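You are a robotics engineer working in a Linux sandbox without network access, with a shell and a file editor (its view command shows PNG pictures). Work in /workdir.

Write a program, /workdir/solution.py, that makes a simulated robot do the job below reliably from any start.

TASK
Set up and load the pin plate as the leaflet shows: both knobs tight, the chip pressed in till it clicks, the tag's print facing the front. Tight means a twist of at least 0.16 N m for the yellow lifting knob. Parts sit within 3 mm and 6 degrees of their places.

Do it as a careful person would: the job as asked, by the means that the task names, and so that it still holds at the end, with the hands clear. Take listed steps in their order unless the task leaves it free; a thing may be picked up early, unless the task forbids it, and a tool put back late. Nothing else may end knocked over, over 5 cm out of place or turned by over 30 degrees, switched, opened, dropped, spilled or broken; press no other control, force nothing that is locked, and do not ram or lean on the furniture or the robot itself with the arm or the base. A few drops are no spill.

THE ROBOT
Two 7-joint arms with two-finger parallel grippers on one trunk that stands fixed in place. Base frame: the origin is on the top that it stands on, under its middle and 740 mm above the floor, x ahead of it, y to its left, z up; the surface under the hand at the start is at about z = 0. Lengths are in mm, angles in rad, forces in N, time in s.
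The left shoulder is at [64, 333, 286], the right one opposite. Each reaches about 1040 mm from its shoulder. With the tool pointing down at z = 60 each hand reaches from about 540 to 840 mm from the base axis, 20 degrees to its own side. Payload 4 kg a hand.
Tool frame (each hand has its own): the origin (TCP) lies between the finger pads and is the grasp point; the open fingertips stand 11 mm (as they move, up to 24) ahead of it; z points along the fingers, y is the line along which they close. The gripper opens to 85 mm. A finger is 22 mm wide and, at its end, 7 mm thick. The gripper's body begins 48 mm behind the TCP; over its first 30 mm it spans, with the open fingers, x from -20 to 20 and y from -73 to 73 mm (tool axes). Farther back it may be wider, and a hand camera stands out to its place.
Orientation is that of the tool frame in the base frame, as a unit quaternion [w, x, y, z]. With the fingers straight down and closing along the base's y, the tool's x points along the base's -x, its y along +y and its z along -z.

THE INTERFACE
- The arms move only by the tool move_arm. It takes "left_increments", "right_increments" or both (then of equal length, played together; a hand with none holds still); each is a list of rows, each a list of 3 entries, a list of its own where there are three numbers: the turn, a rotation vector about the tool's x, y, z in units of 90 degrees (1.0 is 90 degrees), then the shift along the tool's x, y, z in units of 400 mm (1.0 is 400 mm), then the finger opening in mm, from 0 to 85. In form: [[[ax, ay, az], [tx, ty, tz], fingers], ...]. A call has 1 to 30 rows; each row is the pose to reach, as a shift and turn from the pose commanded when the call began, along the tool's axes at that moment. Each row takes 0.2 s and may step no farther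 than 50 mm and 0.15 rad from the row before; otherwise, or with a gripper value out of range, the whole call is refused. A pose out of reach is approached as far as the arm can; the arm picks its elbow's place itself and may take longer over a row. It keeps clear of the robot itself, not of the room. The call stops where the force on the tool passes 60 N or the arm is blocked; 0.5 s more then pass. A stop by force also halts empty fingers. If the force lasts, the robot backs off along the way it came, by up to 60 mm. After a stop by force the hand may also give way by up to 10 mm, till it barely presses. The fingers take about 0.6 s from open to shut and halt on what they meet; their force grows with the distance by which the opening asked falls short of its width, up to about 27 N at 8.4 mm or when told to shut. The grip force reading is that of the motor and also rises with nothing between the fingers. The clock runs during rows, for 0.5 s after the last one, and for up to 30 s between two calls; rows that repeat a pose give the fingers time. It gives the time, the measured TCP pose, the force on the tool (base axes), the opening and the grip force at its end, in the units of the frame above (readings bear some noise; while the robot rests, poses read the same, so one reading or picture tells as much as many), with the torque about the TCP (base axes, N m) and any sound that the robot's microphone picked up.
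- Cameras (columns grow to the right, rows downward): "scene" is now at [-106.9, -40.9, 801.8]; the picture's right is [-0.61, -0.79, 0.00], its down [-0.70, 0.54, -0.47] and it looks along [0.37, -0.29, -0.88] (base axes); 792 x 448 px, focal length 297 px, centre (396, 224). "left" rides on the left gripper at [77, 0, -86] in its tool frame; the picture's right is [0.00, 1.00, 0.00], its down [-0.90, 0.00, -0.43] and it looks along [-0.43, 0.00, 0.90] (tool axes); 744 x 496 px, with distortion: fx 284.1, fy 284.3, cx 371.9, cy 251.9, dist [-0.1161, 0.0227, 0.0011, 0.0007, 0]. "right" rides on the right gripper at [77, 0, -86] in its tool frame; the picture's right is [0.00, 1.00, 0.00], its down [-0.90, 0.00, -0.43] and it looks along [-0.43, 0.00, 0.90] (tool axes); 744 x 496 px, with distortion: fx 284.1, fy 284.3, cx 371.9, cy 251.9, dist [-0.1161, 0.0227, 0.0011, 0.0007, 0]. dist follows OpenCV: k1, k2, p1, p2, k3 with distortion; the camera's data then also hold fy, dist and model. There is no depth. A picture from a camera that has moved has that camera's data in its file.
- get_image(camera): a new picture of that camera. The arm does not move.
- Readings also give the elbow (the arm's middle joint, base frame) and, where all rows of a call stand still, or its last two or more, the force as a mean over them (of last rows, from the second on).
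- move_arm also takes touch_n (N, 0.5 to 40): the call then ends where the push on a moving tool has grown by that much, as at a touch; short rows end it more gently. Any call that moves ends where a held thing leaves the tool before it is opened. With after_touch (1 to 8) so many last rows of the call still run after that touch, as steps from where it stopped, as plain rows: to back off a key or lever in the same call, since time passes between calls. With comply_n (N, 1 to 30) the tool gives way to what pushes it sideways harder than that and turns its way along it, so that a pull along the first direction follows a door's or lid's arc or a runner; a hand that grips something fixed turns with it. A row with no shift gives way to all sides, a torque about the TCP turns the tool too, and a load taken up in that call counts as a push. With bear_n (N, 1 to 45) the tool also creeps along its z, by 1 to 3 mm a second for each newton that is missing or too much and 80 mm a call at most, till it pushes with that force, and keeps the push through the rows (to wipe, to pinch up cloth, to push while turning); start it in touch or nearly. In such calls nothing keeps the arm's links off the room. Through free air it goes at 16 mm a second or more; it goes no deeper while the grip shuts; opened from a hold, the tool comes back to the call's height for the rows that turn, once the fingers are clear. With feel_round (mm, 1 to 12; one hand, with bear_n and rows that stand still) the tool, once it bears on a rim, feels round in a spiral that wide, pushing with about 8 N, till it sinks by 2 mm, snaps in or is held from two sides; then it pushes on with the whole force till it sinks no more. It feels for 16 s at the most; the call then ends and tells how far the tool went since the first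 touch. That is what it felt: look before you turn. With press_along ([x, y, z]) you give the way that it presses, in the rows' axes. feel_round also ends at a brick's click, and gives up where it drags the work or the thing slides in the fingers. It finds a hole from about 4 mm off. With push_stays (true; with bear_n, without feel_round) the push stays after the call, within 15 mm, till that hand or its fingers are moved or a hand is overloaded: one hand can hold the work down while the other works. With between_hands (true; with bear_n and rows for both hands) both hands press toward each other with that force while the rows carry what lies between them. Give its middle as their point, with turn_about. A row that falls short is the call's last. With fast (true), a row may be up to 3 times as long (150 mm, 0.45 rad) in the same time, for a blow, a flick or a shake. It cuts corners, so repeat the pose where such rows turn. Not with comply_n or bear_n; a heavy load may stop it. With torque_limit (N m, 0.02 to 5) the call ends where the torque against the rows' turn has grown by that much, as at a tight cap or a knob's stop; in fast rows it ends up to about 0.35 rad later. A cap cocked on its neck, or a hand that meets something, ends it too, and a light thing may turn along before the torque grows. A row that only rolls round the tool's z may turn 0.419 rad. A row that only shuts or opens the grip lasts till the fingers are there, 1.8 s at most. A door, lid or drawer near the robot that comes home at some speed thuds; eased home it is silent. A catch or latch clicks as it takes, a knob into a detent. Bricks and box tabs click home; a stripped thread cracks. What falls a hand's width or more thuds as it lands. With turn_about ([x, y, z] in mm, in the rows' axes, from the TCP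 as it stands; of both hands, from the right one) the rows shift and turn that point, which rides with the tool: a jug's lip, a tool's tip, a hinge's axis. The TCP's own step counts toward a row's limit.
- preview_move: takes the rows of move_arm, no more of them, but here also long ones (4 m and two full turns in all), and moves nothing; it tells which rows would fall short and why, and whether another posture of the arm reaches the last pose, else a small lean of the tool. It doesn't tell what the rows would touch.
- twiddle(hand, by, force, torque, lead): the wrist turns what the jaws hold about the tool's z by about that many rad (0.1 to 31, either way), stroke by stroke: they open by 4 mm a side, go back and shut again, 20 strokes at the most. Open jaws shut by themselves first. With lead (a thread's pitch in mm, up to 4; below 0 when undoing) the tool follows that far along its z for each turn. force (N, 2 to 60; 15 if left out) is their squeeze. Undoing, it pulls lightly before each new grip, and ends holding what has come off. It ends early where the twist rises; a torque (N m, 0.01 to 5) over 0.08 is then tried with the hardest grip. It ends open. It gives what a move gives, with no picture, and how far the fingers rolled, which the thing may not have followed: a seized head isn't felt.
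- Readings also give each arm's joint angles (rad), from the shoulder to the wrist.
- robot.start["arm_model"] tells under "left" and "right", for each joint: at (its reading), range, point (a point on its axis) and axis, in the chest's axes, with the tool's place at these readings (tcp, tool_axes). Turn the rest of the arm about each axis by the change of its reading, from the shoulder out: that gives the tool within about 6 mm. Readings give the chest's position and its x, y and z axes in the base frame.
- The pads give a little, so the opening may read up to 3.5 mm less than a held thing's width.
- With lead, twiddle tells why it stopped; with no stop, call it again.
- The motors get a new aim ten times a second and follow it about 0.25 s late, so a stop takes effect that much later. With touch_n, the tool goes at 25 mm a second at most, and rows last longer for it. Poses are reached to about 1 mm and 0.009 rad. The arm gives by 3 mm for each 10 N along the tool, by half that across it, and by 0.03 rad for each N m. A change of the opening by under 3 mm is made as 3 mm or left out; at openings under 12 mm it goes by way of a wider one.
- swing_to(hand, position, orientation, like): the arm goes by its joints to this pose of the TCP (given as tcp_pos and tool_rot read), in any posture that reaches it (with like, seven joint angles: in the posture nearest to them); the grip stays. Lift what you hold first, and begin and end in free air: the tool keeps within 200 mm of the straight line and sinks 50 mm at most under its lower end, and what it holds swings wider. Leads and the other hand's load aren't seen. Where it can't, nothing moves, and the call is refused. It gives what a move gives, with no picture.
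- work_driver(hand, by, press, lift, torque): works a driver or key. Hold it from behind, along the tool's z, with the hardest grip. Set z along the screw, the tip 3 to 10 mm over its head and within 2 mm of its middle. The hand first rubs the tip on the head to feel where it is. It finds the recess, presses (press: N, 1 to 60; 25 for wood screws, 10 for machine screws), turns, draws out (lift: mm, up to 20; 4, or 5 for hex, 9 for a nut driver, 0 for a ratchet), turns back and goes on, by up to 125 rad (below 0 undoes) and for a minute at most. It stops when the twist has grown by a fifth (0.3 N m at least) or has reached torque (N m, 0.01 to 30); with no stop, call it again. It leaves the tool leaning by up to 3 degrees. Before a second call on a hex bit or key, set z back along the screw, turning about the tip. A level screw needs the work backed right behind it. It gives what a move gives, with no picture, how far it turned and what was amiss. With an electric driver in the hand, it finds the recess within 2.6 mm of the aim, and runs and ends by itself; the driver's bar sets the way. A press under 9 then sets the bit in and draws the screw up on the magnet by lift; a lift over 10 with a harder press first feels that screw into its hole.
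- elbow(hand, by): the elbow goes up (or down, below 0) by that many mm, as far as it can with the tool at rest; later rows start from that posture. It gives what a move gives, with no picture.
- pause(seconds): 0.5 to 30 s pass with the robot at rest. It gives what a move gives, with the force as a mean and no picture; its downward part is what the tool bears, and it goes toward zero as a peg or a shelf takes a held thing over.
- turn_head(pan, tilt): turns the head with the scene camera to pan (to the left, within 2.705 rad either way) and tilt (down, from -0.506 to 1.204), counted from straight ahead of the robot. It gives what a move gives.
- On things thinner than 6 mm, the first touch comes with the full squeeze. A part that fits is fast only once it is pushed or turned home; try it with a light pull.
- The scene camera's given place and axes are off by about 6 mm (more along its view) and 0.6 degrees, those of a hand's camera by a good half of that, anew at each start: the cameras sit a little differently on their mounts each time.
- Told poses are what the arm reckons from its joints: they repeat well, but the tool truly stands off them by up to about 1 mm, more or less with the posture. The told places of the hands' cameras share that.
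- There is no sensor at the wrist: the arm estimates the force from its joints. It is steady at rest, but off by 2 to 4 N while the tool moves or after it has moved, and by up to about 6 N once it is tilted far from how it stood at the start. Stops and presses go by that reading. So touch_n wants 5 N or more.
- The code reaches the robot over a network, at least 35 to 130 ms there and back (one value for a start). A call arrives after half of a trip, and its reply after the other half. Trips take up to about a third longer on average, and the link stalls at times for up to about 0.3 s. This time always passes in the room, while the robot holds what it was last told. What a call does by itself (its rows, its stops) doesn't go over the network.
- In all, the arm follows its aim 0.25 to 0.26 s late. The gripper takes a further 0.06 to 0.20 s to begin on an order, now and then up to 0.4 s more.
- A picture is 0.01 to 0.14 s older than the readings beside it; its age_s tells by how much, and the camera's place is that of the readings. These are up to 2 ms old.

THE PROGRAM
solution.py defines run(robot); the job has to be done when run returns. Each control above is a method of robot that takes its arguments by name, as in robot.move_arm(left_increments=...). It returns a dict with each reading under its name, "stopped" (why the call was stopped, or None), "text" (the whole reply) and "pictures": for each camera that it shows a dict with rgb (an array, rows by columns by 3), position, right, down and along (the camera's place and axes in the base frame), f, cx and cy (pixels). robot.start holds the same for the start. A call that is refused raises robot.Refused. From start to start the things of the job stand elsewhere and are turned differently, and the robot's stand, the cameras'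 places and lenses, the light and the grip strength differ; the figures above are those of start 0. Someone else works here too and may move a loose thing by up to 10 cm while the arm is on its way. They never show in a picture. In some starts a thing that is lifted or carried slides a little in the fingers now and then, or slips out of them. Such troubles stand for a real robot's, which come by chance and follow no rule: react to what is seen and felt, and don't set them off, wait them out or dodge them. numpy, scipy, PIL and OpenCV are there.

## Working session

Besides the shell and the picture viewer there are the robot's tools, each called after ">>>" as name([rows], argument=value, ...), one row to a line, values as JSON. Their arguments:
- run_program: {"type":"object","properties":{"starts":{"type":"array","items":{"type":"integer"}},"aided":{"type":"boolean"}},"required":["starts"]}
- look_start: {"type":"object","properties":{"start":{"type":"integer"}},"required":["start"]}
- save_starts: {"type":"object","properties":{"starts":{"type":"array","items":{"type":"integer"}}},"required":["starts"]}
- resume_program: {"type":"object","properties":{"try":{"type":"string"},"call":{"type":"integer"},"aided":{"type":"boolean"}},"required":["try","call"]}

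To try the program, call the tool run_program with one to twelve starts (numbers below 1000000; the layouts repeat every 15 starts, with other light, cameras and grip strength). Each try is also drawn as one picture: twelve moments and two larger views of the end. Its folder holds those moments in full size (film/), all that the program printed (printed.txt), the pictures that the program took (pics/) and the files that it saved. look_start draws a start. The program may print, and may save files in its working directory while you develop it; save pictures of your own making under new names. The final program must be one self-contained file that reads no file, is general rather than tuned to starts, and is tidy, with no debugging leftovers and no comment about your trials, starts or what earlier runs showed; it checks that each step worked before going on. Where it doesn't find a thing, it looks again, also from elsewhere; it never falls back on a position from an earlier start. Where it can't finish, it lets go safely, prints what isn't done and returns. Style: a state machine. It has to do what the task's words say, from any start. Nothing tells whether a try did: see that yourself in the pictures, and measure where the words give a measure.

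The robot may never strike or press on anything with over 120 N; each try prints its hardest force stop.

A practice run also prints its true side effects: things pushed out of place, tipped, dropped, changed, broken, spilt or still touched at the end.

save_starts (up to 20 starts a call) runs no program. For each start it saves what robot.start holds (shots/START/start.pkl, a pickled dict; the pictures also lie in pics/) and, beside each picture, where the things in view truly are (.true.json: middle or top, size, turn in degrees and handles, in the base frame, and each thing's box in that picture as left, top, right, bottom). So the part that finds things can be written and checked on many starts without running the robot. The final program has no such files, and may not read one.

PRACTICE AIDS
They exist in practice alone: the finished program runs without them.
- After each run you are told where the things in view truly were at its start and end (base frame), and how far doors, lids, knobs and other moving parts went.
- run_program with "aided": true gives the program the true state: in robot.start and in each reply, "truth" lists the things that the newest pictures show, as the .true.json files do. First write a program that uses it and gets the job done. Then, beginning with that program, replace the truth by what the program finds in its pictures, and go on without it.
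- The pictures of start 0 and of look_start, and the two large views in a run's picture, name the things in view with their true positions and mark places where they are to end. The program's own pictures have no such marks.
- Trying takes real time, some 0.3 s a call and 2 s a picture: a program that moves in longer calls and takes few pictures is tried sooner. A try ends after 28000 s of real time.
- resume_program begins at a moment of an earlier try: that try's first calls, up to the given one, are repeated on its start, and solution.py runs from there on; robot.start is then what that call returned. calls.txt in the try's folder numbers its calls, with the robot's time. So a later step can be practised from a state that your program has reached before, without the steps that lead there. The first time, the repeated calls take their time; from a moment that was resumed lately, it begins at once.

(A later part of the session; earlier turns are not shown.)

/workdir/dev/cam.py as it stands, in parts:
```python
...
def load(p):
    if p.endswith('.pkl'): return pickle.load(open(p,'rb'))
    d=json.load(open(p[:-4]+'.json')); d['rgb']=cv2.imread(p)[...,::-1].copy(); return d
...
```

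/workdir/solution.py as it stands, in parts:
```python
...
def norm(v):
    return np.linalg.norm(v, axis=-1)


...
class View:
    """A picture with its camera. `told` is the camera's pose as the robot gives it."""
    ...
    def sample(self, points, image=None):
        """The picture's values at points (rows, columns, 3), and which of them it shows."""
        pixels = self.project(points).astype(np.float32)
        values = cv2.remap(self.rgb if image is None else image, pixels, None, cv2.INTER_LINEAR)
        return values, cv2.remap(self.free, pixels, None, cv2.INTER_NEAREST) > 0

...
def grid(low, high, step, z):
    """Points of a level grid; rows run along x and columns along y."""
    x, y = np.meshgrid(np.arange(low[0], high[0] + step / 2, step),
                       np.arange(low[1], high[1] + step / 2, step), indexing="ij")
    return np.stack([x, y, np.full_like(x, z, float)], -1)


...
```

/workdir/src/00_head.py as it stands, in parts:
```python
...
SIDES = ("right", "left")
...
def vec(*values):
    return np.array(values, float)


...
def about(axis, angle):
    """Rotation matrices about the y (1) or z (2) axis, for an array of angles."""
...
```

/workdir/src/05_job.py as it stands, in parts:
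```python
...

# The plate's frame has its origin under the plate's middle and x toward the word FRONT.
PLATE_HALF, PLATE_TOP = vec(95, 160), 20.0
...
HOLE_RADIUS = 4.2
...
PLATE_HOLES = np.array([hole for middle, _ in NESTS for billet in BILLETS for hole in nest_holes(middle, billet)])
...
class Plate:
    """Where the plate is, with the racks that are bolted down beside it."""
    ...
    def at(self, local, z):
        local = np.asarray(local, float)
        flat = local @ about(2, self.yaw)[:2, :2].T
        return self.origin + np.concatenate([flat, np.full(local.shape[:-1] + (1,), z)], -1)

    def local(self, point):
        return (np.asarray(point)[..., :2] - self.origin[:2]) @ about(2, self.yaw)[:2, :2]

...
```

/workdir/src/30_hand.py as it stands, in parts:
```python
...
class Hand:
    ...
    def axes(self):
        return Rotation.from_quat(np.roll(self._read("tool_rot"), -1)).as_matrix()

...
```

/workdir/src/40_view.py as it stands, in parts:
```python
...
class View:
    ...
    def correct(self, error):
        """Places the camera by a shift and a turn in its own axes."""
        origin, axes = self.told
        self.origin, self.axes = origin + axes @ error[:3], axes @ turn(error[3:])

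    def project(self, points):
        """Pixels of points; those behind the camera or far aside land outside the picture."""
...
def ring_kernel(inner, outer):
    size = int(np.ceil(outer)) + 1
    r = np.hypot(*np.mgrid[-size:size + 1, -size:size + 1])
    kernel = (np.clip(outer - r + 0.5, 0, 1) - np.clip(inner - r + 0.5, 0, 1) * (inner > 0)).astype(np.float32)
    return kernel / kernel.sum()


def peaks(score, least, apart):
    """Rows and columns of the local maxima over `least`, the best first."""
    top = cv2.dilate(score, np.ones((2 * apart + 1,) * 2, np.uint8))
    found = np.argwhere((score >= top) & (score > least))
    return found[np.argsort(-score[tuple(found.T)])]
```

View /workdir/pics/m.png

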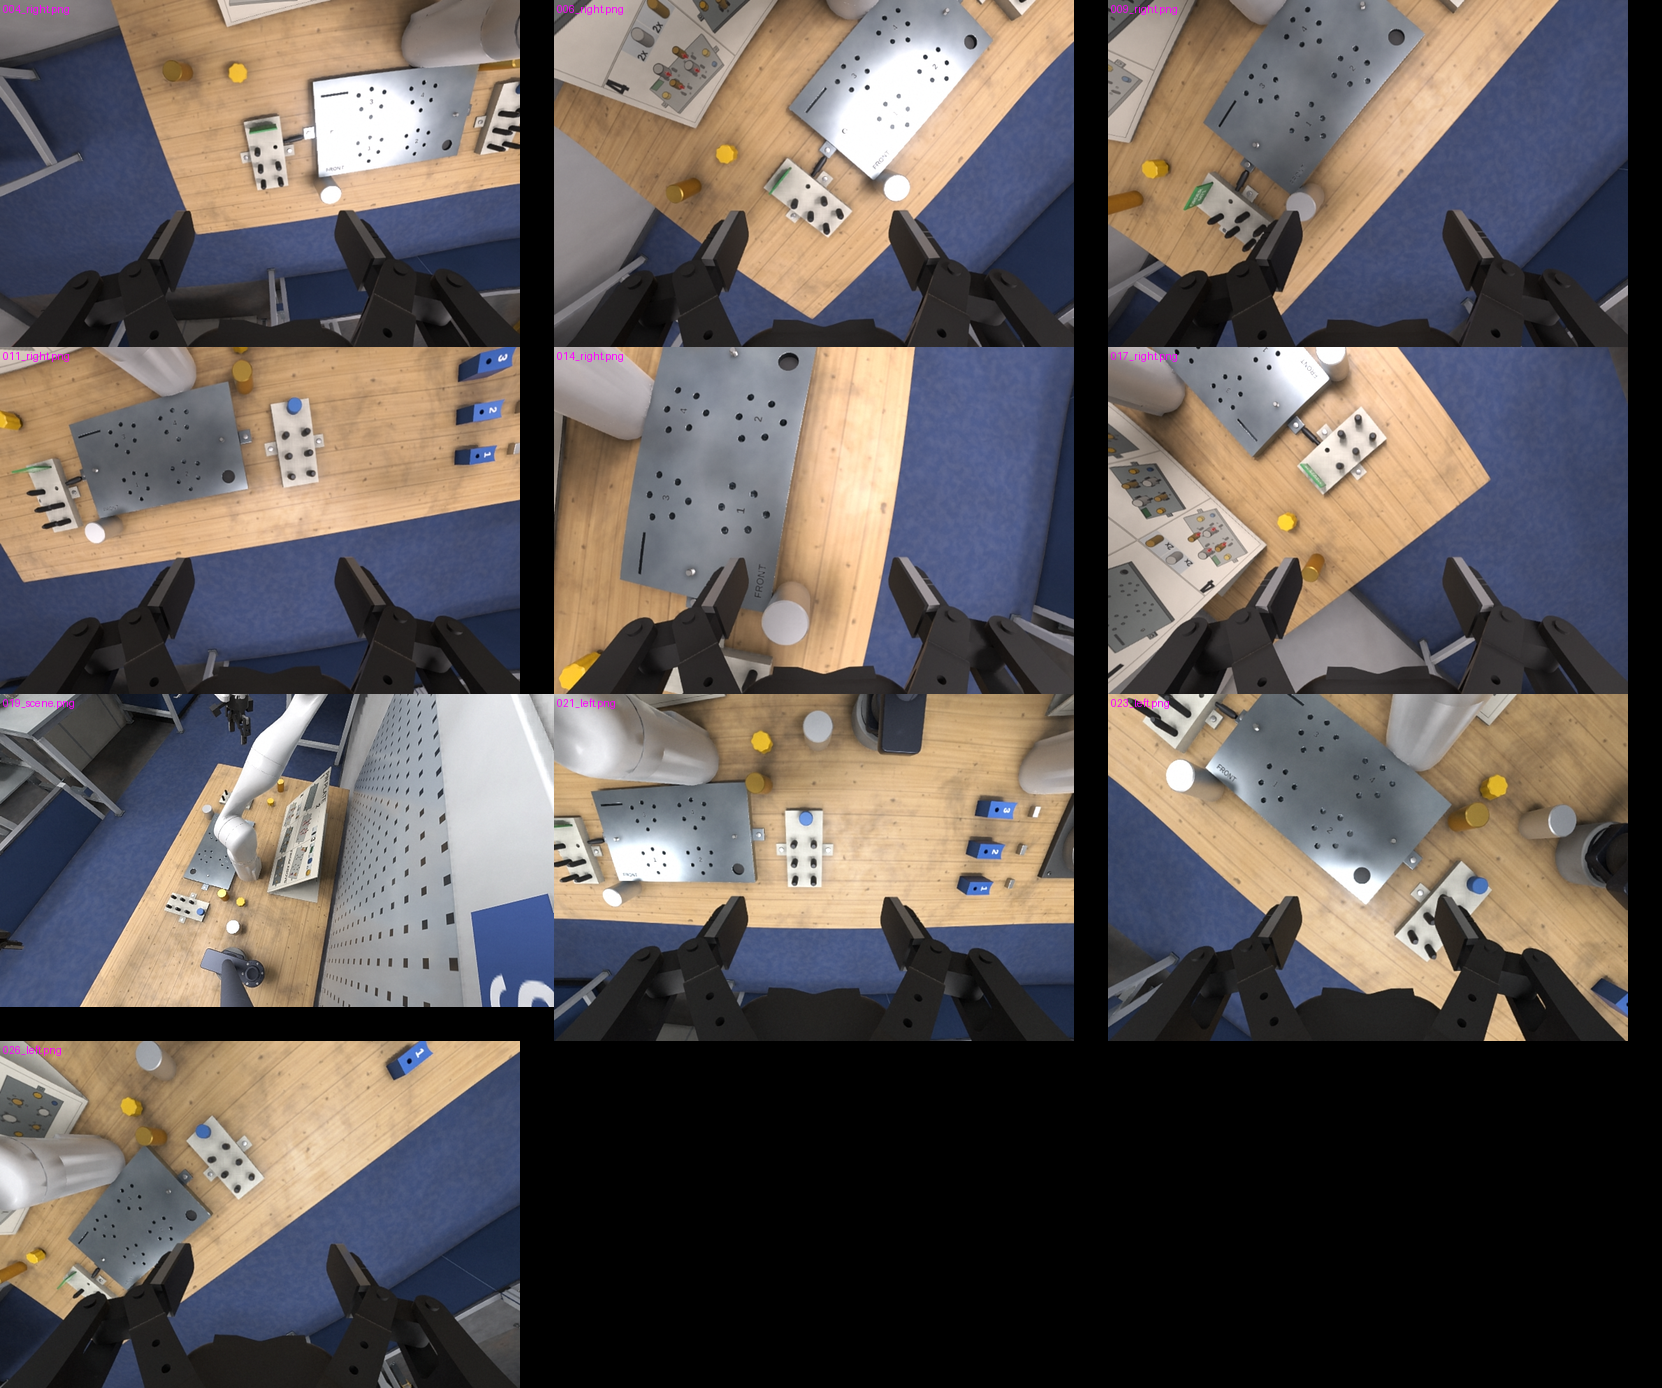

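>>> run_program(starts=[23,24,25,26,27,28,29], aided=true)

```text
start 23: the program ran to its end; ended at 33 s after 21 calls; force stops 0; side effects: none; picture: runs/008_start23/film.png
truly, at the start (base frame, mm): nest pin middle [286.0, -768.0, 25.0], turned 90.0 degrees; nest pin middle [286.0, -732.0, 25.0], turned 90.0 degrees; nest pin middle [250.0, -768.0, 25.0], turned 90.0 degrees; nest pin middle [286.0, -248.0, 25.0], turned 90.0 degrees; nest pin middle [286.0, -212.0, 25.0], turned 90.0 degrees; nest pin middle [250.0, -248.0, 25.0], turned 90.0 degrees; nest pin middle [250.0, -732.0, 25.0], turned 90.0 degrees; nest pin middle [214.0, -768.0, 25.0], turned 90.0 degrees; nest pin middle [214.0, -732.0, 25.0], turned 90.0 degrees; nest pin middle [250.0, -212.0, 25.0], turned 90.0 degrees; nest pin middle [214.0, -248.0, 25.0], turned 90.0 degrees; nest pin middle [214.0, -212.0, 25.0], turned 90.0 degrees; brass billet middle [175.0, -835.0, 30.0], turned -33.0 degrees; aluminium billet middle [152.0, -130.0, 30.0], turned -4.0 degrees; aluminium billet middle [113.0, -692.0, 30.0], turned 136.0 degrees; brass billet middle [53.0, -424.0, 30.0], turned -47.0 degrees
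truly, at the end (base frame, mm): nest pin middle [286.0, -768.0, 25.0], turned 90.0 degrees; nest pin middle [286.0, -732.0, 25.0], turned 90.0 degrees; nest pin middle [250.0, -768.0, 25.0], turned 90.0 degrees; nest pin middle [286.0, -248.0, 25.0], turned 90.0 degrees; nest pin middle [286.0, -212.0, 25.0], turned 90.0 degrees; nest pin middle [250.0, -248.0, 25.0], turned 90.0 degrees; nest pin middle [250.0, -732.0, 25.0], turned 90.0 degrees; nest pin middle [214.0, -768.0, 25.0], turned 90.0 degrees; nest pin middle [214.0, -732.0, 25.0], turned 90.0 degrees; nest pin middle [250.0, -212.0, 25.0], turned 90.0 degrees; nest pin middle [214.0, -248.0, 25.0], turned 90.0 degrees; nest pin middle [214.0, -212.0, 25.0], turned 90.0 degrees; brass billet middle [175.0, -835.0, 30.0], turned -33.0 degrees; aluminium billet middle [152.0, -130.0, 30.0], turned -4.0 degrees; aluminium billet middle [113.0, -692.0, 30.0], turned 136.0 degrees; brass billet middle [53.0, -424.0, 30.0], turned -47.0 degrees

start 24: the program ran to its end; ended at 33 s after 21 calls; force stops 0; side effects: none; picture: runs/008_start24/film.png
truly, at the start (base frame, mm): nest pin middle [286.0, -768.0, 25.0], turned 90.0 degrees; nest pin middle [272.0, -686.0, 6.0], turned 5.0 degrees; nest pin middle [250.0, -768.0, 25.0], turned 90.0 degrees; nest pin middle [286.0, -248.0, 25.0], turned 90.0 degrees; nest pin middle [286.0, -212.0, 25.0], turned 90.0 degrees; nest pin middle [250.0, -248.0, 25.0], turned 90.0 degrees; nest pin middle [250.0, -732.0, 25.0], turned 90.0 degrees; nest pin middle [214.0, -768.0, 25.0], turned 90.0 degrees; nest pin middle [214.0, -732.0, 25.0], turned 90.0 degrees; nest pin middle [250.0, -212.0, 25.0], turned 90.0 degrees; nest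 pin middle [214.0, -248.0, 25.0], turned 90.0 degrees; nest pin middle [214.0, -212.0, 25.0], turned 90.0 degrees; brass billet middle [126.0, -668.0, 30.0], turned -34.0 degrees; aluminium billet middle [179.0, -92.0, 30.0], turned -88.0 degrees; aluminium billet middle [51.0, -595.0, 30.0], turned -115.0 degrees; brass billet middle [85.0, -518.0, 30.0], turned -42.0 degrees
truly, at the end (base frame, mm): nest pin middle [286.0, -768.0, 25.0], turned 90.0 degrees; nest pin middle [272.0, -686.0, 6.0], turned 5.0 degrees; nest pin middle [250.0, -768.0, 25.0], turned 90.0 degrees; nest pin middle [286.0, -248.0, 25.0], turned 90.0 degrees; nest pin middle [286.0, -212.0, 25.0], turned 90.0 degrees; nest pin middle [250.0, -248.0, 25.0], turned 90.0 degrees; nest pin middle [250.0, -732.0, 25.0], turned 90.0 degrees; nest pin middle [214.0, -768.0, 25.0], turned 90.0 degrees; nest pin middle [214.0, -732.0, 25.0], turned 90.0 degrees; nest pin middle [250.0, -212.0, 25.0], turned 90.0 degrees; nest pin middle [214.0, -248.0, 25.0], turned 90.0 degrees; nest pin middle [214.0, -212.0, 25.0], turned 90.0 degrees; brass billet middle [126.0, -668.0, 30.0], turned -34.0 degrees; aluminium billet middle [179.0, -92.0, 30.0], turned -88.0 degrees; aluminium billet middle [51.0, -595.0, 30.0], turned -115.0 degrees; brass billet middle [85.0, -518.0, 30.0], turned -42.0 degrees

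start 25: the program ran to its end; ended at 32 s after 21 calls; force stops 0; side effects: none; picture: runs/008_start25/film.png
truly, at the start (base frame, mm): nest pin middle [286.0, -668.0, 25.0], turned 90.0 degrees; nest pin middle [286.0, -632.0, 25.0], turned 90.0 degrees; nest pin middle [250.0, -668.0, 25.0], turned 90.0 degrees; nest pin middle [286.0, -148.0, 25.0], turned 90.0 degrees; nest pin middle [286.0, -112.0, 25.0], turned 90.0 degrees; nest pin middle [250.0, -148.0, 25.0], turned 90.0 degrees; nest pin middle [250.0, -632.0, 25.0], turned 90.0 degrees; nest pin middle [214.0, -668.0, 25.0], turned 90.0 degrees; nest pin middle [214.0, -632.0, 25.0], turned 90.0 degrees; nest pin middle [250.0, -112.0, 25.0], turned 90.0 degrees; nest pin middle [214.0, -148.0, 25.0], turned 90.0 degrees; nest pin middle [214.0, -112.0, 25.0], turned 90.0 degrees; brass billet middle [240.0, -770.0, 30.0], turned 57.0 degrees; aluminium billet middle [152.0, 74.0, 30.0], turned 45.0 degrees; aluminium billet middle [65.0, -418.0, 30.0], turned -79.0 degrees; brass billet middle [328.0, -21.0, 30.0], turned -21.0 degrees
truly, at the end (base frame, mm): nest pin middle [286.0, -668.0, 25.0], turned 90.0 degrees; nest pin middle [286.0, -632.0, 25.0], turned 90.0 degrees; nest pin middle [250.0, -668.0, 25.0], turned 90.0 degrees; nest pin middle [286.0, -148.0, 25.0], turned 90.0 degrees; nest pin middle [286.0, -112.0, 25.0], turned 90.0 degrees; nest pin middle [250.0, -148.0, 25.0], turned 90.0 degrees; nest pin middle [250.0, -632.0, 25.0], turned 90.0 degrees; nest pin middle [214.0, -668.0, 25.0], turned 90.0 degrees; nest pin middle [214.0, -632.0, 25.0], turned 90.0 degrees; nest pin middle [250.0, -112.0, 25.0], turned 90.0 degrees; nest pin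 middle [214.0, -148.0, 25.0], turned 90.0 degrees; nest pin middle [214.0, -112.0, 25.0], turned 90.0 degrees; brass billet middle [240.0, -770.0, 30.0], turned 57.0 degrees; aluminium billet middle [152.0, 74.0, 30.0], turned 45.0 degrees; aluminium billet middle [65.0, -418.0, 30.0], turned -79.0 degrees; brass billet middle [328.0, -21.0, 30.0], turned -21.0 degrees

start 26: the program ran to its end; ended at 33 s after 21 calls; force stops 0; side effects: none; picture: runs/008_start26/film.png
truly, at the start (base frame, mm): nest pin middle [286.0, -668.0, 25.0], turned 90.0 degrees; nest pin middle [286.0, -632.0, 25.0], turned 90.0 degrees; nest pin middle [250.0, -668.0, 25.0], turned 90.0 degrees; nest pin middle [286.0, -148.0, 25.0], turned 90.0 degrees; nest pin middle [286.0, -112.0, 25.0], turned 90.0 degrees; nest pin middle [250.0, -148.0, 25.0], turned 90.0 degrees; nest pin middle [250.0, -632.0, 25.0], turned 90.0 degrees; nest pin middle [214.0, -668.0, 25.0], turned 90.0 degrees; nest pin middle [214.0, -632.0, 25.0], turned 90.0 degrees; nest pin middle [250.0, -112.0, 25.0], turned 90.0 degrees; nest pin middle [214.0, -148.0, 25.0], turned 90.0 degrees; nest pin middle [214.0, -112.0, 25.0], turned 90.0 degrees; brass billet middle [161.0, -847.0, 30.0], turned 59.0 degrees; aluminium billet middle [298.0, 11.0, 30.0], turned 159.0 degrees; aluminium billet middle [61.0, -422.0, 30.0], turned 180.0 degrees; brass billet middle [332.0, -71.0, 30.0], turned 14.0 degrees
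truly, at the end (base frame, mm): nest pin middle [286.0, -668.0, 25.0], turned 90.0 degrees; nest pin middle [286.0, -632.0, 25.0], turned 90.0 degrees; nest pin middle [250.0, -668.0, 25.0], turned 90.0 degrees; nest pin middle [286.0, -148.0, 25.0], turned 90.0 degrees; nest pin middle [286.0, -112.0, 25.0], turned 90.0 degrees; nest pin middle [250.0, -148.0, 25.0], turned 90.0 degrees; nest pin middle [250.0, -632.0, 25.0], turned 90.0 degrees; nest pin middle [214.0, -668.0, 25.0], turned 90.0 degrees; nest pin middle [214.0, -632.0, 25.0], turned 90.0 degrees; nest pin middle [250.0, -112.0, 25.0], turned 90.0 degrees; nest pin middle [214.0, -148.0, 25.0], turned 90.0 degrees; nest pin middle [214.0, -112.0, 25.0], turned 90.0 degrees; brass billet middle [161.0, -847.0, 30.0], turned 59.0 degrees; aluminium billet middle [298.0, 11.0, 30.0], turned 159.0 degrees; aluminium billet middle [61.0, -422.0, 30.0], turned 180.0 degrees; brass billet middle [332.0, -71.0, 30.0], turned 14.0 degrees

start 27: the program ran to its end; ended at 34 s after 21 calls; force stops 0; side effects: none; picture: runs/008_start27/film.png
truly, at the start (base frame, mm): nest pin middle [286.0, -668.0, 25.0], turned 90.0 degrees; nest pin middle [286.0, -632.0, 25.0], turned 90.0 degrees; nest pin middle [250.0, -668.0, 25.0], turned 90.0 degrees; nest pin middle [286.0, -148.0, 25.0], turned 90.0 degrees; nest pin middle [286.0, -112.0, 25.0], turned 90.0 degrees; nest pin middle [250.0, -148.0, 25.0], turned 90.0 degrees; nest pin middle [250.0, -632.0, 25.0], turned 90.0 degrees; nest pin middle [214.0, -668.0, 25.0], turned 90.0 degrees; nest pin middle [214.0, -632.0, 25.0], turned 90.0 degrees; nest pin middle [250.0, -112.0, 25.0], turned 90.0 degrees; nest pin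 middle [214.0, -148.0, 25.0], turned 90.0 degrees; nest pin middle [214.0, -112.0, 25.0], turned 90.0 degrees; brass billet middle [313.0, -446.0, 30.0], turned 134.0 degrees; aluminium billet middle [19.0, -201.0, 30.0], turned 104.0 degrees; aluminium billet middle [111.0, -781.0, 30.0], turned 96.0 degrees; brass billet middle [90.0, 72.0, 30.0], turned -115.0 degrees
truly, at the end (base frame, mm): nest pin middle [286.0, -668.0, 25.0], turned 90.0 degrees; nest pin middle [286.0, -632.0, 25.0], turned 90.0 degrees; nest pin middle [250.0, -668.0, 25.0], turned 90.0 degrees; nest pin middle [286.0, -148.0, 25.0], turned 90.0 degrees; nest pin middle [286.0, -112.0, 25.0], turned 90.0 degrees; nest pin middle [250.0, -148.0, 25.0], turned 90.0 degrees; nest pin middle [250.0, -632.0, 25.0], turned 90.0 degrees; nest pin middle [214.0, -668.0, 25.0], turned 90.0 degrees; nest pin middle [214.0, -632.0, 25.0], turned 90.0 degrees; nest pin middle [250.0, -112.0, 25.0], turned 90.0 degrees; nest pin middle [214.0, -148.0, 25.0], turned 90.0 degrees; nest pin middle [214.0, -112.0, 25.0], turned 90.0 degrees; brass billet middle [313.0, -446.0, 30.0], turned 134.0 degrees; aluminium billet middle [19.0, -201.0, 30.0], turned 104.0 degrees; aluminium billet middle [111.0, -781.0, 30.0], turned 96.0 degrees; brass billet middle [90.0, 72.0, 30.0], turned -115.0 degrees

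start 28: the program ran to its end; ended at 34 s after 21 calls; force stops 0; side effects: none; picture: runs/008_start28/film.png
truly, at the start (base frame, mm): nest pin middle [286.0, -668.0, 25.0], turned 90.0 degrees; nest pin middle [286.0, -632.0, 25.0], turned 90.0 degrees; nest pin middle [250.0, -668.0, 25.0], turned 90.0 degrees; nest pin middle [286.0, -148.0, 25.0], turned 90.0 degrees; nest pin middle [286.0, -112.0, 25.0], turned 90.0 degrees; nest pin middle [250.0, -148.0, 25.0], turned 90.0 degrees; nest pin middle [250.0, -632.0, 25.0], turned 90.0 degrees; nest pin middle [214.0, -668.0, 25.0], turned 90.0 degrees; nest pin middle [214.0, -632.0, 25.0], turned 90.0 degrees; nest pin middle [250.0, -112.0, 25.0], turned 90.0 degrees; nest pin middle [214.0, -148.0, 25.0], turned 90.0 degrees; nest pin middle [214.0, -112.0, 25.0], turned 90.0 degrees; brass billet middle [344.0, -493.0, 30.0], turned 9.0 degrees; aluminium billet middle [253.0, -5.0, 30.0], turned -113.0 degrees; aluminium billet middle [257.0, -781.0, 30.0], turned -120.0 degrees; brass billet middle [160.0, 38.0, 30.0], turned 20.0 degrees
truly, at the end (base frame, mm): nest pin middle [286.0, -668.0, 25.0], turned 90.0 degrees; nest pin middle [286.0, -632.0, 25.0], turned 90.0 degrees; nest pin middle [250.0, -668.0, 25.0], turned 90.0 degrees; nest pin middle [286.0, -148.0, 25.0], turned 90.0 degrees; nest pin middle [286.0, -112.0, 25.0], turned 90.0 degrees; nest pin middle [250.0, -148.0, 25.0], turned 90.0 degrees; nest pin middle [250.0, -632.0, 25.0], turned 90.0 degrees; nest pin middle [214.0, -668.0, 25.0], turned 90.0 degrees; nest pin middle [214.0, -632.0, 25.0], turned 90.0 degrees; nest pin middle [250.0, -112.0, 25.0], turned 90.0 degrees; nest pin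 middle [214.0, -148.0, 25.0], turned 90.0 degrees; nest pin middle [214.0, -112.0, 25.0], turned 90.0 degrees; brass billet middle [344.0, -493.0, 30.0], turned 9.0 degrees; aluminium billet middle [253.0, -5.0, 30.0], turned -113.0 degrees; aluminium billet middle [257.0, -781.0, 30.0], turned -120.0 degrees; brass billet middle [160.0, 38.0, 30.0], turned 20.0 degrees

start 29: the program ran to its end; ended at 34 s after 21 calls; force stops 0; side effects: none; picture: runs/008_start29/film.png
truly, at the start (base frame, mm): nest pin middle [286.0, -668.0, 25.0], turned 90.0 degrees; nest pin middle [250.0, -668.0, 25.0], turned 90.0 degrees; nest pin middle [286.0, -148.0, 25.0], turned 90.0 degrees; nest pin middle [286.0, -112.0, 25.0], turned 90.0 degrees; nest pin middle [250.0, -148.0, 25.0], turned 90.0 degrees; nest pin middle [250.0, -632.0, 25.0], turned 90.0 degrees; nest pin middle [214.0, -668.0, 25.0], turned 90.0 degrees; nest pin middle [214.0, -632.0, 25.0], turned 90.0 degrees; nest pin middle [250.0, -112.0, 25.0], turned 90.0 degrees; nest pin middle [214.0, -148.0, 25.0], turned 90.0 degrees; nest pin middle [214.0, -112.0, 25.0], turned 90.0 degrees; brass billet middle [113.0, -749.0, 30.0], turned 77.0 degrees; aluminium billet middle [355.0, -196.0, 30.0], turned 8.0 degrees; aluminium billet middle [83.0, -565.0, 30.0], turned 160.0 degrees; brass billet middle [126.0, 37.0, 30.0], turned 121.0 degrees; green order tag middle [170.0, -650.0, 27.0], turned 90.0 degrees
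truly, at the end (base frame, mm): nest pin middle [286.0, -668.0, 25.0], turned 90.0 degrees; nest pin middle [286.0, -632.0, 25.0], turned 90.0 degrees; nest pin middle [250.0, -668.0, 25.0], turned 90.0 degrees; nest pin middle [286.0, -148.0, 25.0], turned 90.0 degrees; nest pin middle [286.0, -112.0, 25.0], turned 90.0 degrees; nest pin middle [250.0, -148.0, 25.0], turned 90.0 degrees; nest pin middle [250.0, -632.0, 25.0], turned 90.0 degrees; nest pin middle [214.0, -668.0, 25.0], turned 90.0 degrees; nest pin middle [214.0, -632.0, 25.0], turned 90.0 degrees; nest pin middle [250.0, -112.0, 25.0], turned 90.0 degrees; nest pin middle [214.0, -148.0, 25.0], turned 90.0 degrees; nest pin middle [214.0, -112.0, 25.0], turned 90.0 degrees; brass billet middle [113.0, -749.0, 30.0], turned 77.0 degrees; aluminium billet middle [355.0, -196.0, 30.0], turned 8.0 degrees; aluminium billet middle [83.0, -565.0, 30.0], turned 160.0 degrees; brass billet middle [126.0, 37.0, 30.0], turned 121.0 degrees
```

```bash
cd /workdir && cat > dev/build.sh <<'E'
#!/bin/sh
# usage: dev/build.sh [extra files...]  -> solution.py
cd /workdir && cat src/*.py "$@" > solution.py && python3 -m py_compile solution.py && rm -rf __pycache__ && wc -l solution.py
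E
chmod +x dev/build.sh
cat > dev/lib.py <<'E'
import glob,pickle,sys,time,types
exec(compile(''.join(open(f).read() for f in sorted(glob.glob('/workdir/src/*.py'))),'/workdir/solution_src.py','exec'))
open('/workdir/solution_src.py','w').write(''.join(open(f).read() for f in sorted(glob.glob('/workdir/src/*.py'))))
np.set_printoptions(precision=2,suppress=True,linewidth=200)
def shots(n):
    return pickle.load(open(glob.glob('/workdir/runs/00[78]_start%d/shots.pkl'%(n+15))[0],'rb'))
def save(f,im): cv2.imwrite('/workdir/pics/'+f,np.clip(im,0,255).astype(np.uint8)[...,::-1] if im.ndim==3 else np.clip(im,0,255).astype(np.uint8))
def tile(ims,cols):
    h=max(i.shape[0] for i in ims);w=max(i.shape[1] for i in ims)
    W=np.zeros((h*((len(ims)+cols-1)//cols),w*cols,3),np.float32)
    for k,i in enumerate(ims):
        if i.ndim==2: i=np.dstack([i]*3)
        W[k//cols*h:k//cols*h+i.shape[0],k%cols*w:k%cols*w+i.shape[1]]=i
    return W
E
cat > dev/t7.py <<'E'
exec(open('/workdir/dev/lib.py').read())
ims=[]
for n in range(15):
    S=shots(n);V=[View(p,c,h) for c,p,h,t,j in S if h is not None]
    G=grid((-120,-920),(440,200),1.5,15)
    best=np.full(G.shape[:2],1e9);im=np.zeros(G.shape,np.float32)
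    for v in V:
        val,ok=v.sample(G);d=norm(G[...,:2]-v.origin[:2])/v.origin[2]+100*~ok
        m=d<best;im[m]=val[m];best[m]=d[m]
    im=np.ascontiguousarray(im);cv2.putText(im,str(n),(5,25),0,.9,(255,0,255),2);ims.append(im)
save('m.png',tile(ims[:8],2));save('m2.png',tile(ims[8:],2))
E
python3 dev/t7.py
```

```text
(no output)
```

View /workdir/pics/m.png

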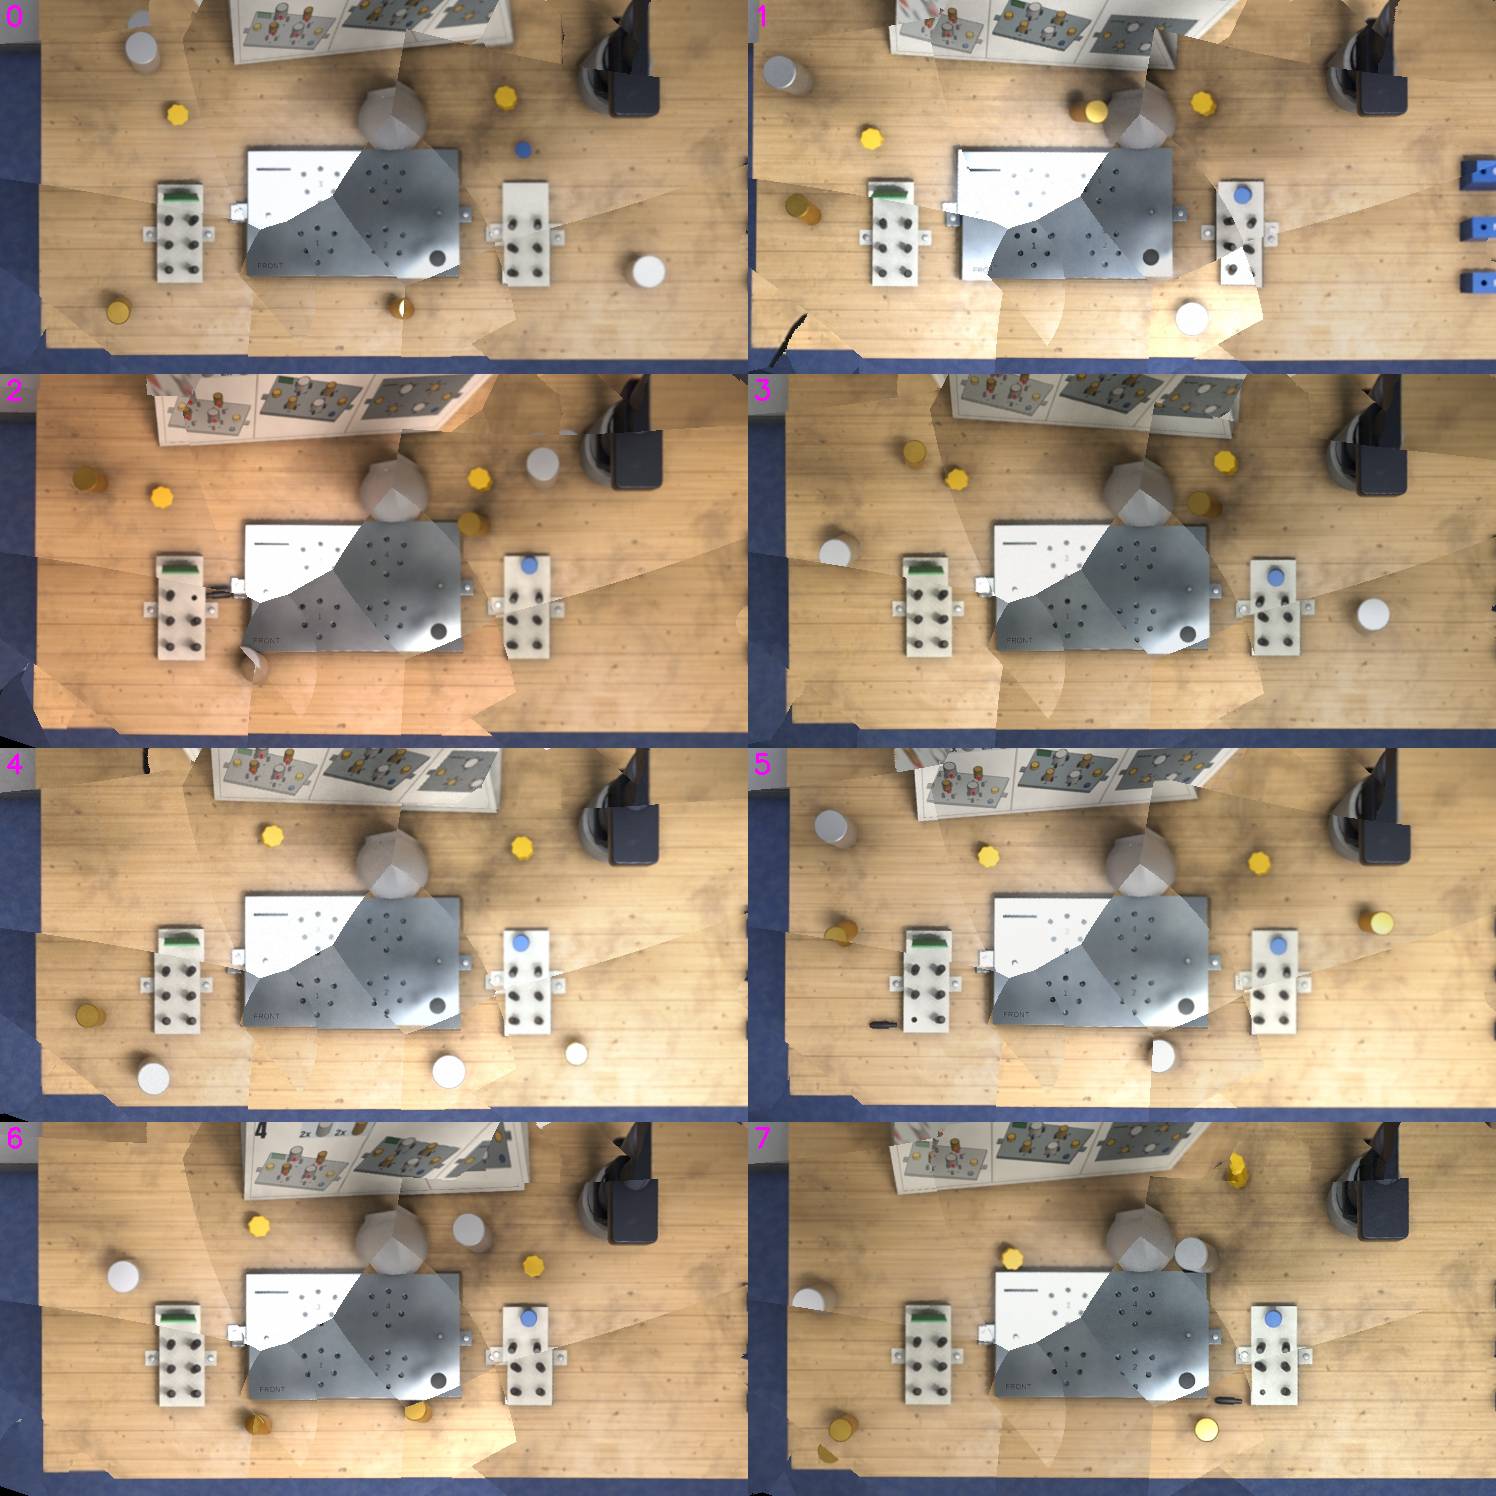

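View /workdir/pics/m2.png

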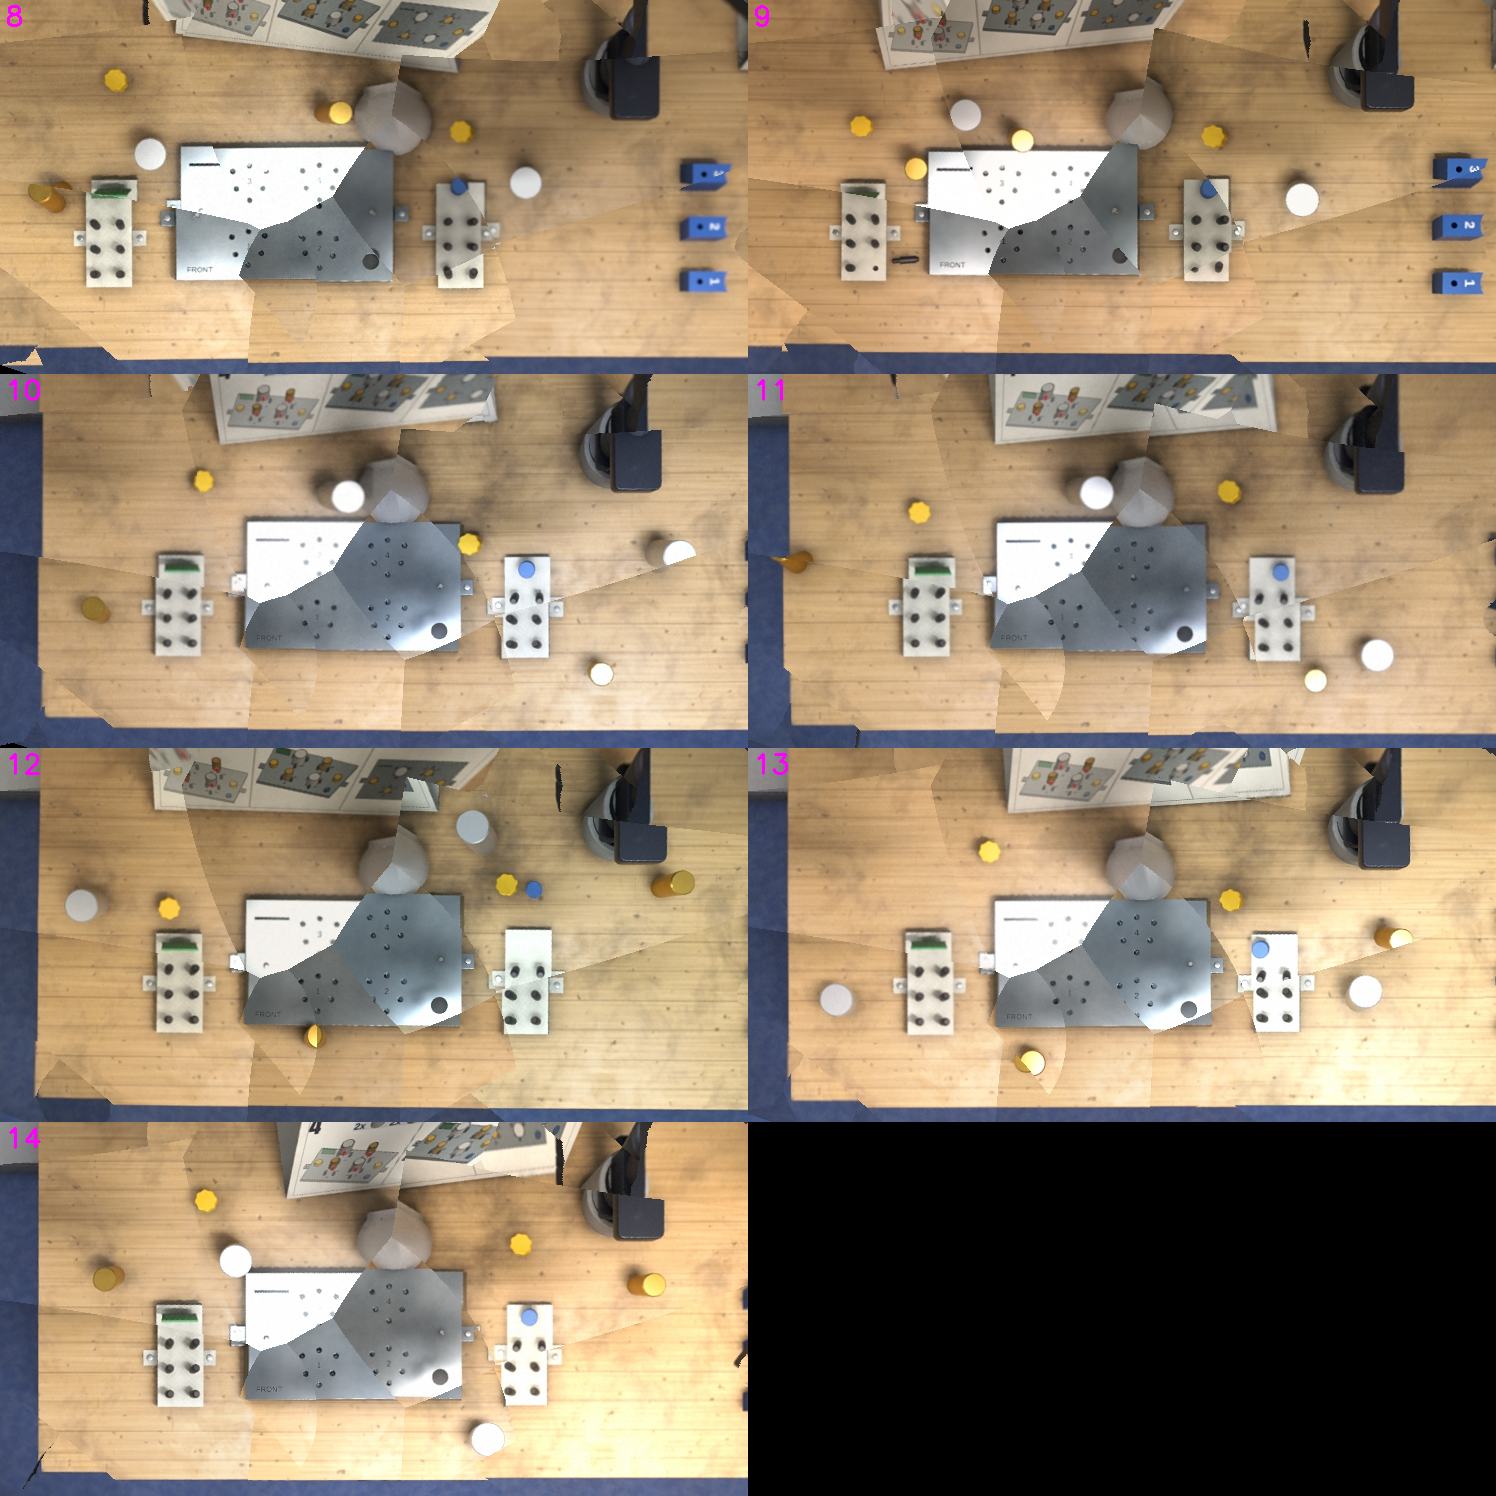

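```bash
cd /workdir && cat > src/42_plate.py <<'E'
# ------------------------------------------- finding the plate by its holes

def hole_score(view, points, step):
    """How much each point of a level grid looks like the middle of a hole."""
    values, shown = view.sample(points)
    grey = values.mean(-1)
    inner = cv2.filter2D(grey, -1, ring_kernel((HOLE_RADIUS - 1.6) / step, HOLE_RADIUS / step))
    outer = cv2.filter2D(grey, -1, ring_kernel(HOLE_RADIUS / step, (HOLE_RADIUS + 1.6) / step))
    size = int(2 * (HOLE_RADIUS + 1.6) / step)
    return (outer - inner) / (outer + 10) * cv2.erode(shown.astype(np.uint8), np.ones((size, size), np.uint8))


def find_plate(views):
    """The plate whose pattern of holes fits any of the views best, or None."""
    points = grid(*WORK_AREA, 1.0, PLATE_TOP)
    model = PLATE_HOLES @ (1, 1j)
    first, second = np.array(list(itertools.permutations(range(len(model)), 2))).T
    spans = model[second] - model[first]
    most, plate = 12, None
    for view in views:
        found = peaks(hole_score(view, points, 1.0), 0.15, 5)[:70]
        near = np.zeros(points.shape[:2], np.uint8)
        for row, column in found:
            cv2.circle(near, (int(column), int(row)), 2, 1, -1)
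        spots = found @ (1, 1j)
        for a, b in itertools.combinations(spots[:40], 2):
            match = np.abs(np.abs(spans) - abs(b - a)) < 1.5
            if abs(b - a) < 90 or not match.any():
                continue
            spin = (b - a) / spans[match]
            origin = a - spin * model[first[match]]
            holes = np.round(origin[:, None] + spin[:, None] * model)
            count = map_coordinates(near, [holes.real, holes.imag], order=0).sum(-1)
            if count.max() > most:
                best, most = count.argmax(), count.max()
                plate = Plate(points[0, 0] * (1, 1, 0) + (origin[best].real, origin[best].imag, 0), np.angle(spin[best]))
    return plate


def spot_holes(view, plate, holes, search):
    """Those of the holes (x, y, z in the plate's frame) that the view shows, and their pixels."""
    step, margin = 0.4, 16
    half = search + margin * step
    patch = grid((-half, -half), (half, half), step, 0.0)
    seen, pixels = [], []
    for hole in holes:
        middle = plate.at(hole[:2], hole[2])
        sight = view.origin - middle
        if sight[2] < 0.5 * norm(sight):
            continue
        score = hole_score(view, middle + patch, step)[margin:-margin, margin:-margin]
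        i, j = np.unravel_index(score.argmax(), score.shape)
        if score[i, j] > 0.15 and 0 < i < len(score) - 1 and 0 < j < len(score) - 1:
            shift = vec(summit(score[i - 1:i + 2, j]), summit(score[i, j - 1:j + 2]), 0) * step
            seen.append(hole)
            pixels.append(view.project(middle + patch[i + margin, j + margin] + shift))
    return np.reshape(seen, (-1, 3)), np.reshape(pixels, (-1, 2))


def summit(three):
    """Where a parabola through three neighbouring values peaks."""
    return (three[0] - three[2]) / min(2 * (three[0] + three[2] - 2 * three[1]), -1e-9)


MOUNT_SPREAD = vec(4, 4, 4, 0.007, 0.007, 0.007)
POSTURE_SPREAD = vec(0.5, 0.5, 0.5, 0.001, 0.001, 0.001)
PIXEL_SPREAD = 0.2


def misfit(view, plate, error):
    view.correct(error)
    holes, pixels = view.holes
    return (view.project(plate.at(holes[:, :2], holes[:, 2])) - pixels).ravel() / PIXEL_SPREAD


def calibrate(views, plate, mounts):
    """Fits the plate and each hand camera's place on its mount to the holes spotted in the views."""
    views = [view for view in views if len(view.holes[0]) >= 4]

    def unpack(x):
        return Plate(x[:3], x[3]), dict(zip(SIDES, x[4:16].reshape(2, 6) * MOUNT_SPREAD)), x[16:].reshape(-1, 6)

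    def residuals(x):
        plate, mounts, postures = unpack(x)
        fits = [misfit(view, plate, mounts[view.side] + own * POSTURE_SPREAD) for view, own in zip(views, postures)]
        return np.concatenate([soften(np.concatenate(fits)), x[4:], [x[2] / 1.0]])

    guess = [plate.origin, [plate.yaw], *(mounts[side] / MOUNT_SPREAD for side in SIDES), np.zeros(6 * len(views))]
    return unpack(least_squares(residuals, np.concatenate(guess), x_scale="jac", max_nfev=40).x)[:2]


def soften(residuals):
    """Lets far-off residuals count for little in a least-squares fit."""
    return np.sign(residuals) * np.sqrt(4 * np.log1p(residuals ** 2 / 4))


def settle(view, plate, mount):
    """Places a view's camera by its mount and, where it shows enough holes, by those."""
    own = np.zeros(6)
    if len(view.holes[0]) >= 4:
        own = least_squares(lambda x: np.r_[soften(misfit(view, plate, mount + x * POSTURE_SPREAD)), x], own).x
    view.correct(mount)
    reckoned = view.origin, view.axes
    view.correct(mount + own * POSTURE_SPREAD)
    view.reckoned = reckoned


E
python3 - <<'E'
import re
s=open('/workdir/src/05_job.py').read()
s=s.replace('''        flat = local @ about(2, self.yaw)[:2, :2].T
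        return self.origin + np.concatenate([flat, np.full(local.shape[:-1] + (1,), z)], -1)''','''        flat = local @ about(2, self.yaw)[:2, :2].T
        return self.origin + np.concatenate([flat, np.broadcast_to(z, local.shape[:-1])[..., None]], -1)''')
s=s.replace('''# The plate's frame has''','''WORK_AREA = vec(-130, -900), vec(425, 170)

# The plate's frame has''')
open('/workdir/src/05_job.py','w').write(s)
E
cat > dev/t8.py <<'E'
exec(open('/workdir/dev/lib.py').read())
H=np.c_[PLATE_HOLES,np.full(24,PLATE_TOP)]
out={}
for n in range(15):
    S=shots(n);V=[View(p,c,h) for c,p,h,t,j in S if h is not None]
    t=time.time();plate=find_plate(V);t1=time.time()-t
    mounts={s:np.zeros(6) for s in SIDES};p0=plate
    for search in(9,3):
        for v in V: v.correct(mounts[v.side]);v.holes=spot_holes(v,plate,H,search)
        plate,mounts=calibrate(V,plate,mounts)
    r=[];b=[]
    for v in V:
        settle(v,plate,mounts[v.side]);
        if len(v.holes[0])>3:
            r+=list(np.abs(v.project(plate.at(v.holes[0][:,:2],20))-v.holes[1]).ravel())
            c=plate.at((0,0),20);b.append(norm(v.reckoned[0]+v.reckoned[1]@v.axes.T@(c-v.origin)-c))
    print(n,p0.origin,plate.origin,round(np.degrees(plate.yaw),2),mounts['right']*[1,1,1,57,57,57],mounts['left']*[1,1,1,57,57,57],len(r)//2,np.percentile(r,[50,90,99]),np.round(max(b),2),'%.1f %.1f'%(t1,time.time()-t-t1))
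    out[n]=(plate.origin,plate.yaw,mounts)
pickle.dump(out,open('/workdir/dev/cal.pkl','wb'))
E
python3 dev/t8.py
```

```text
0 [ 200.33 -392.      0.  ] [ 200.67 -390.68   -0.35] -0.05 [-0.03 -0.17 -3.19  0.01 -0.16  0.06] [0.81 3.01 1.37 0.28 0.13 0.21] 199 [0.06 0.16 0.41] 0.55 0.8 1.3
1 [ 204.53 -439.62    0.  ] [ 200.09 -440.97   -0.33] -0.16 [ 2.03  1.15 -1.46 -0.28  0.39 -0.13] [ 2.02  2.43 -0.07 -0.24 -0.32  0.32] 179 [0.06 0.17 0.38] 0.81 0.8 1.5
2 [ 200.29 -384.78    0.  ] [ 199.1  -389.2     0.44] -0.16 [-0.88 -0.07 10.05  0.12  0.54 -0.13] [ 1.72  3.05  2.24  0.32 -0.21  0.09] 196 [0.07 0.2  0.28] 0.88 0.7 1.4
3 [ 199.03 -389.49    0.  ] [ 199.17 -390.92   -0.35] -0.02 [ 2.21 -0.39 -4.16 -0.14 -0.03  0.17] [ 1.76 -4.2  -1.99  0.03 -0.06 -0.07] 196 [0.07 0.17 0.34] 1.85 0.7 1.4
4 [ 203.21 -395.96    0.  ] [ 200.98 -389.78   -0.41] 0.03 [-1.49  3.96  1.66 -0.14 -0.15 -0.  ] [ 3.    2.94 -2.52  0.03 -0.22  0.01] 197 [0.07 0.18 0.38] 0.58 0.7 1.6
5 [ 202.05 -392.74    0.  ] [ 201.05 -390.06    0.02] -0.06 [-1.6   1.32 -0.43 -0.16  0.09 -0.3 ] [ 1.84  2.09  3.34  0.12 -0.22 -0.2 ] 199 [0.06 0.18 0.33] 0.67 0.8 1.2
6 [ 201.03 -387.51    0.  ] [ 199.67 -390.05   -0.58] -0.04 [ 2.26 -0.15 -4.11 -0.21  0.13  0.16] [ 0.29 -1.66 -5.88 -0.15  0.34 -0.13] 203 [0.07 0.17 0.34] 0.59 0.7 1.4
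7 [ 198.81 -389.89    0.  ] [ 199.17 -390.44    0.05] -0.08 [-0.34 -0.95 -2.46 -0.15  0.05 -0.17] [ 1.9  -0.13  1.5   0.22 -0.21  0.  ] 198 [0.07 0.17 0.33] 0.65 0.8 1.3
8 [ 203.38 -496.27    0.  ] [ 200.84 -490.69   -0.48] 0.05 [-0.46  1.52  0.84 -0.75 -0.36  0.19] [ 0.55  2.04 -6.59 -0.16 -0.14 -0.38] 171 [0.08 0.18 0.36] 0.41 0.7 1.2Traceback (most recent call last):
  File "/workdir/dev/t8.py", line 9, in <module>
    for v in V: v.correct(mounts[v.side]);v.holes=spot_holes(v,plate,H,search)
                                                  ~~~~~~~~~~^^^^^^^^^^^^^^^^^^
  File "/workdir/solution_src.py", line 611, in spot_holes
    middle = plate.at(hole[:2], hole[2])
             ^^^^^^^^
AttributeError: 'NoneType' object has no attribute 'at'
```

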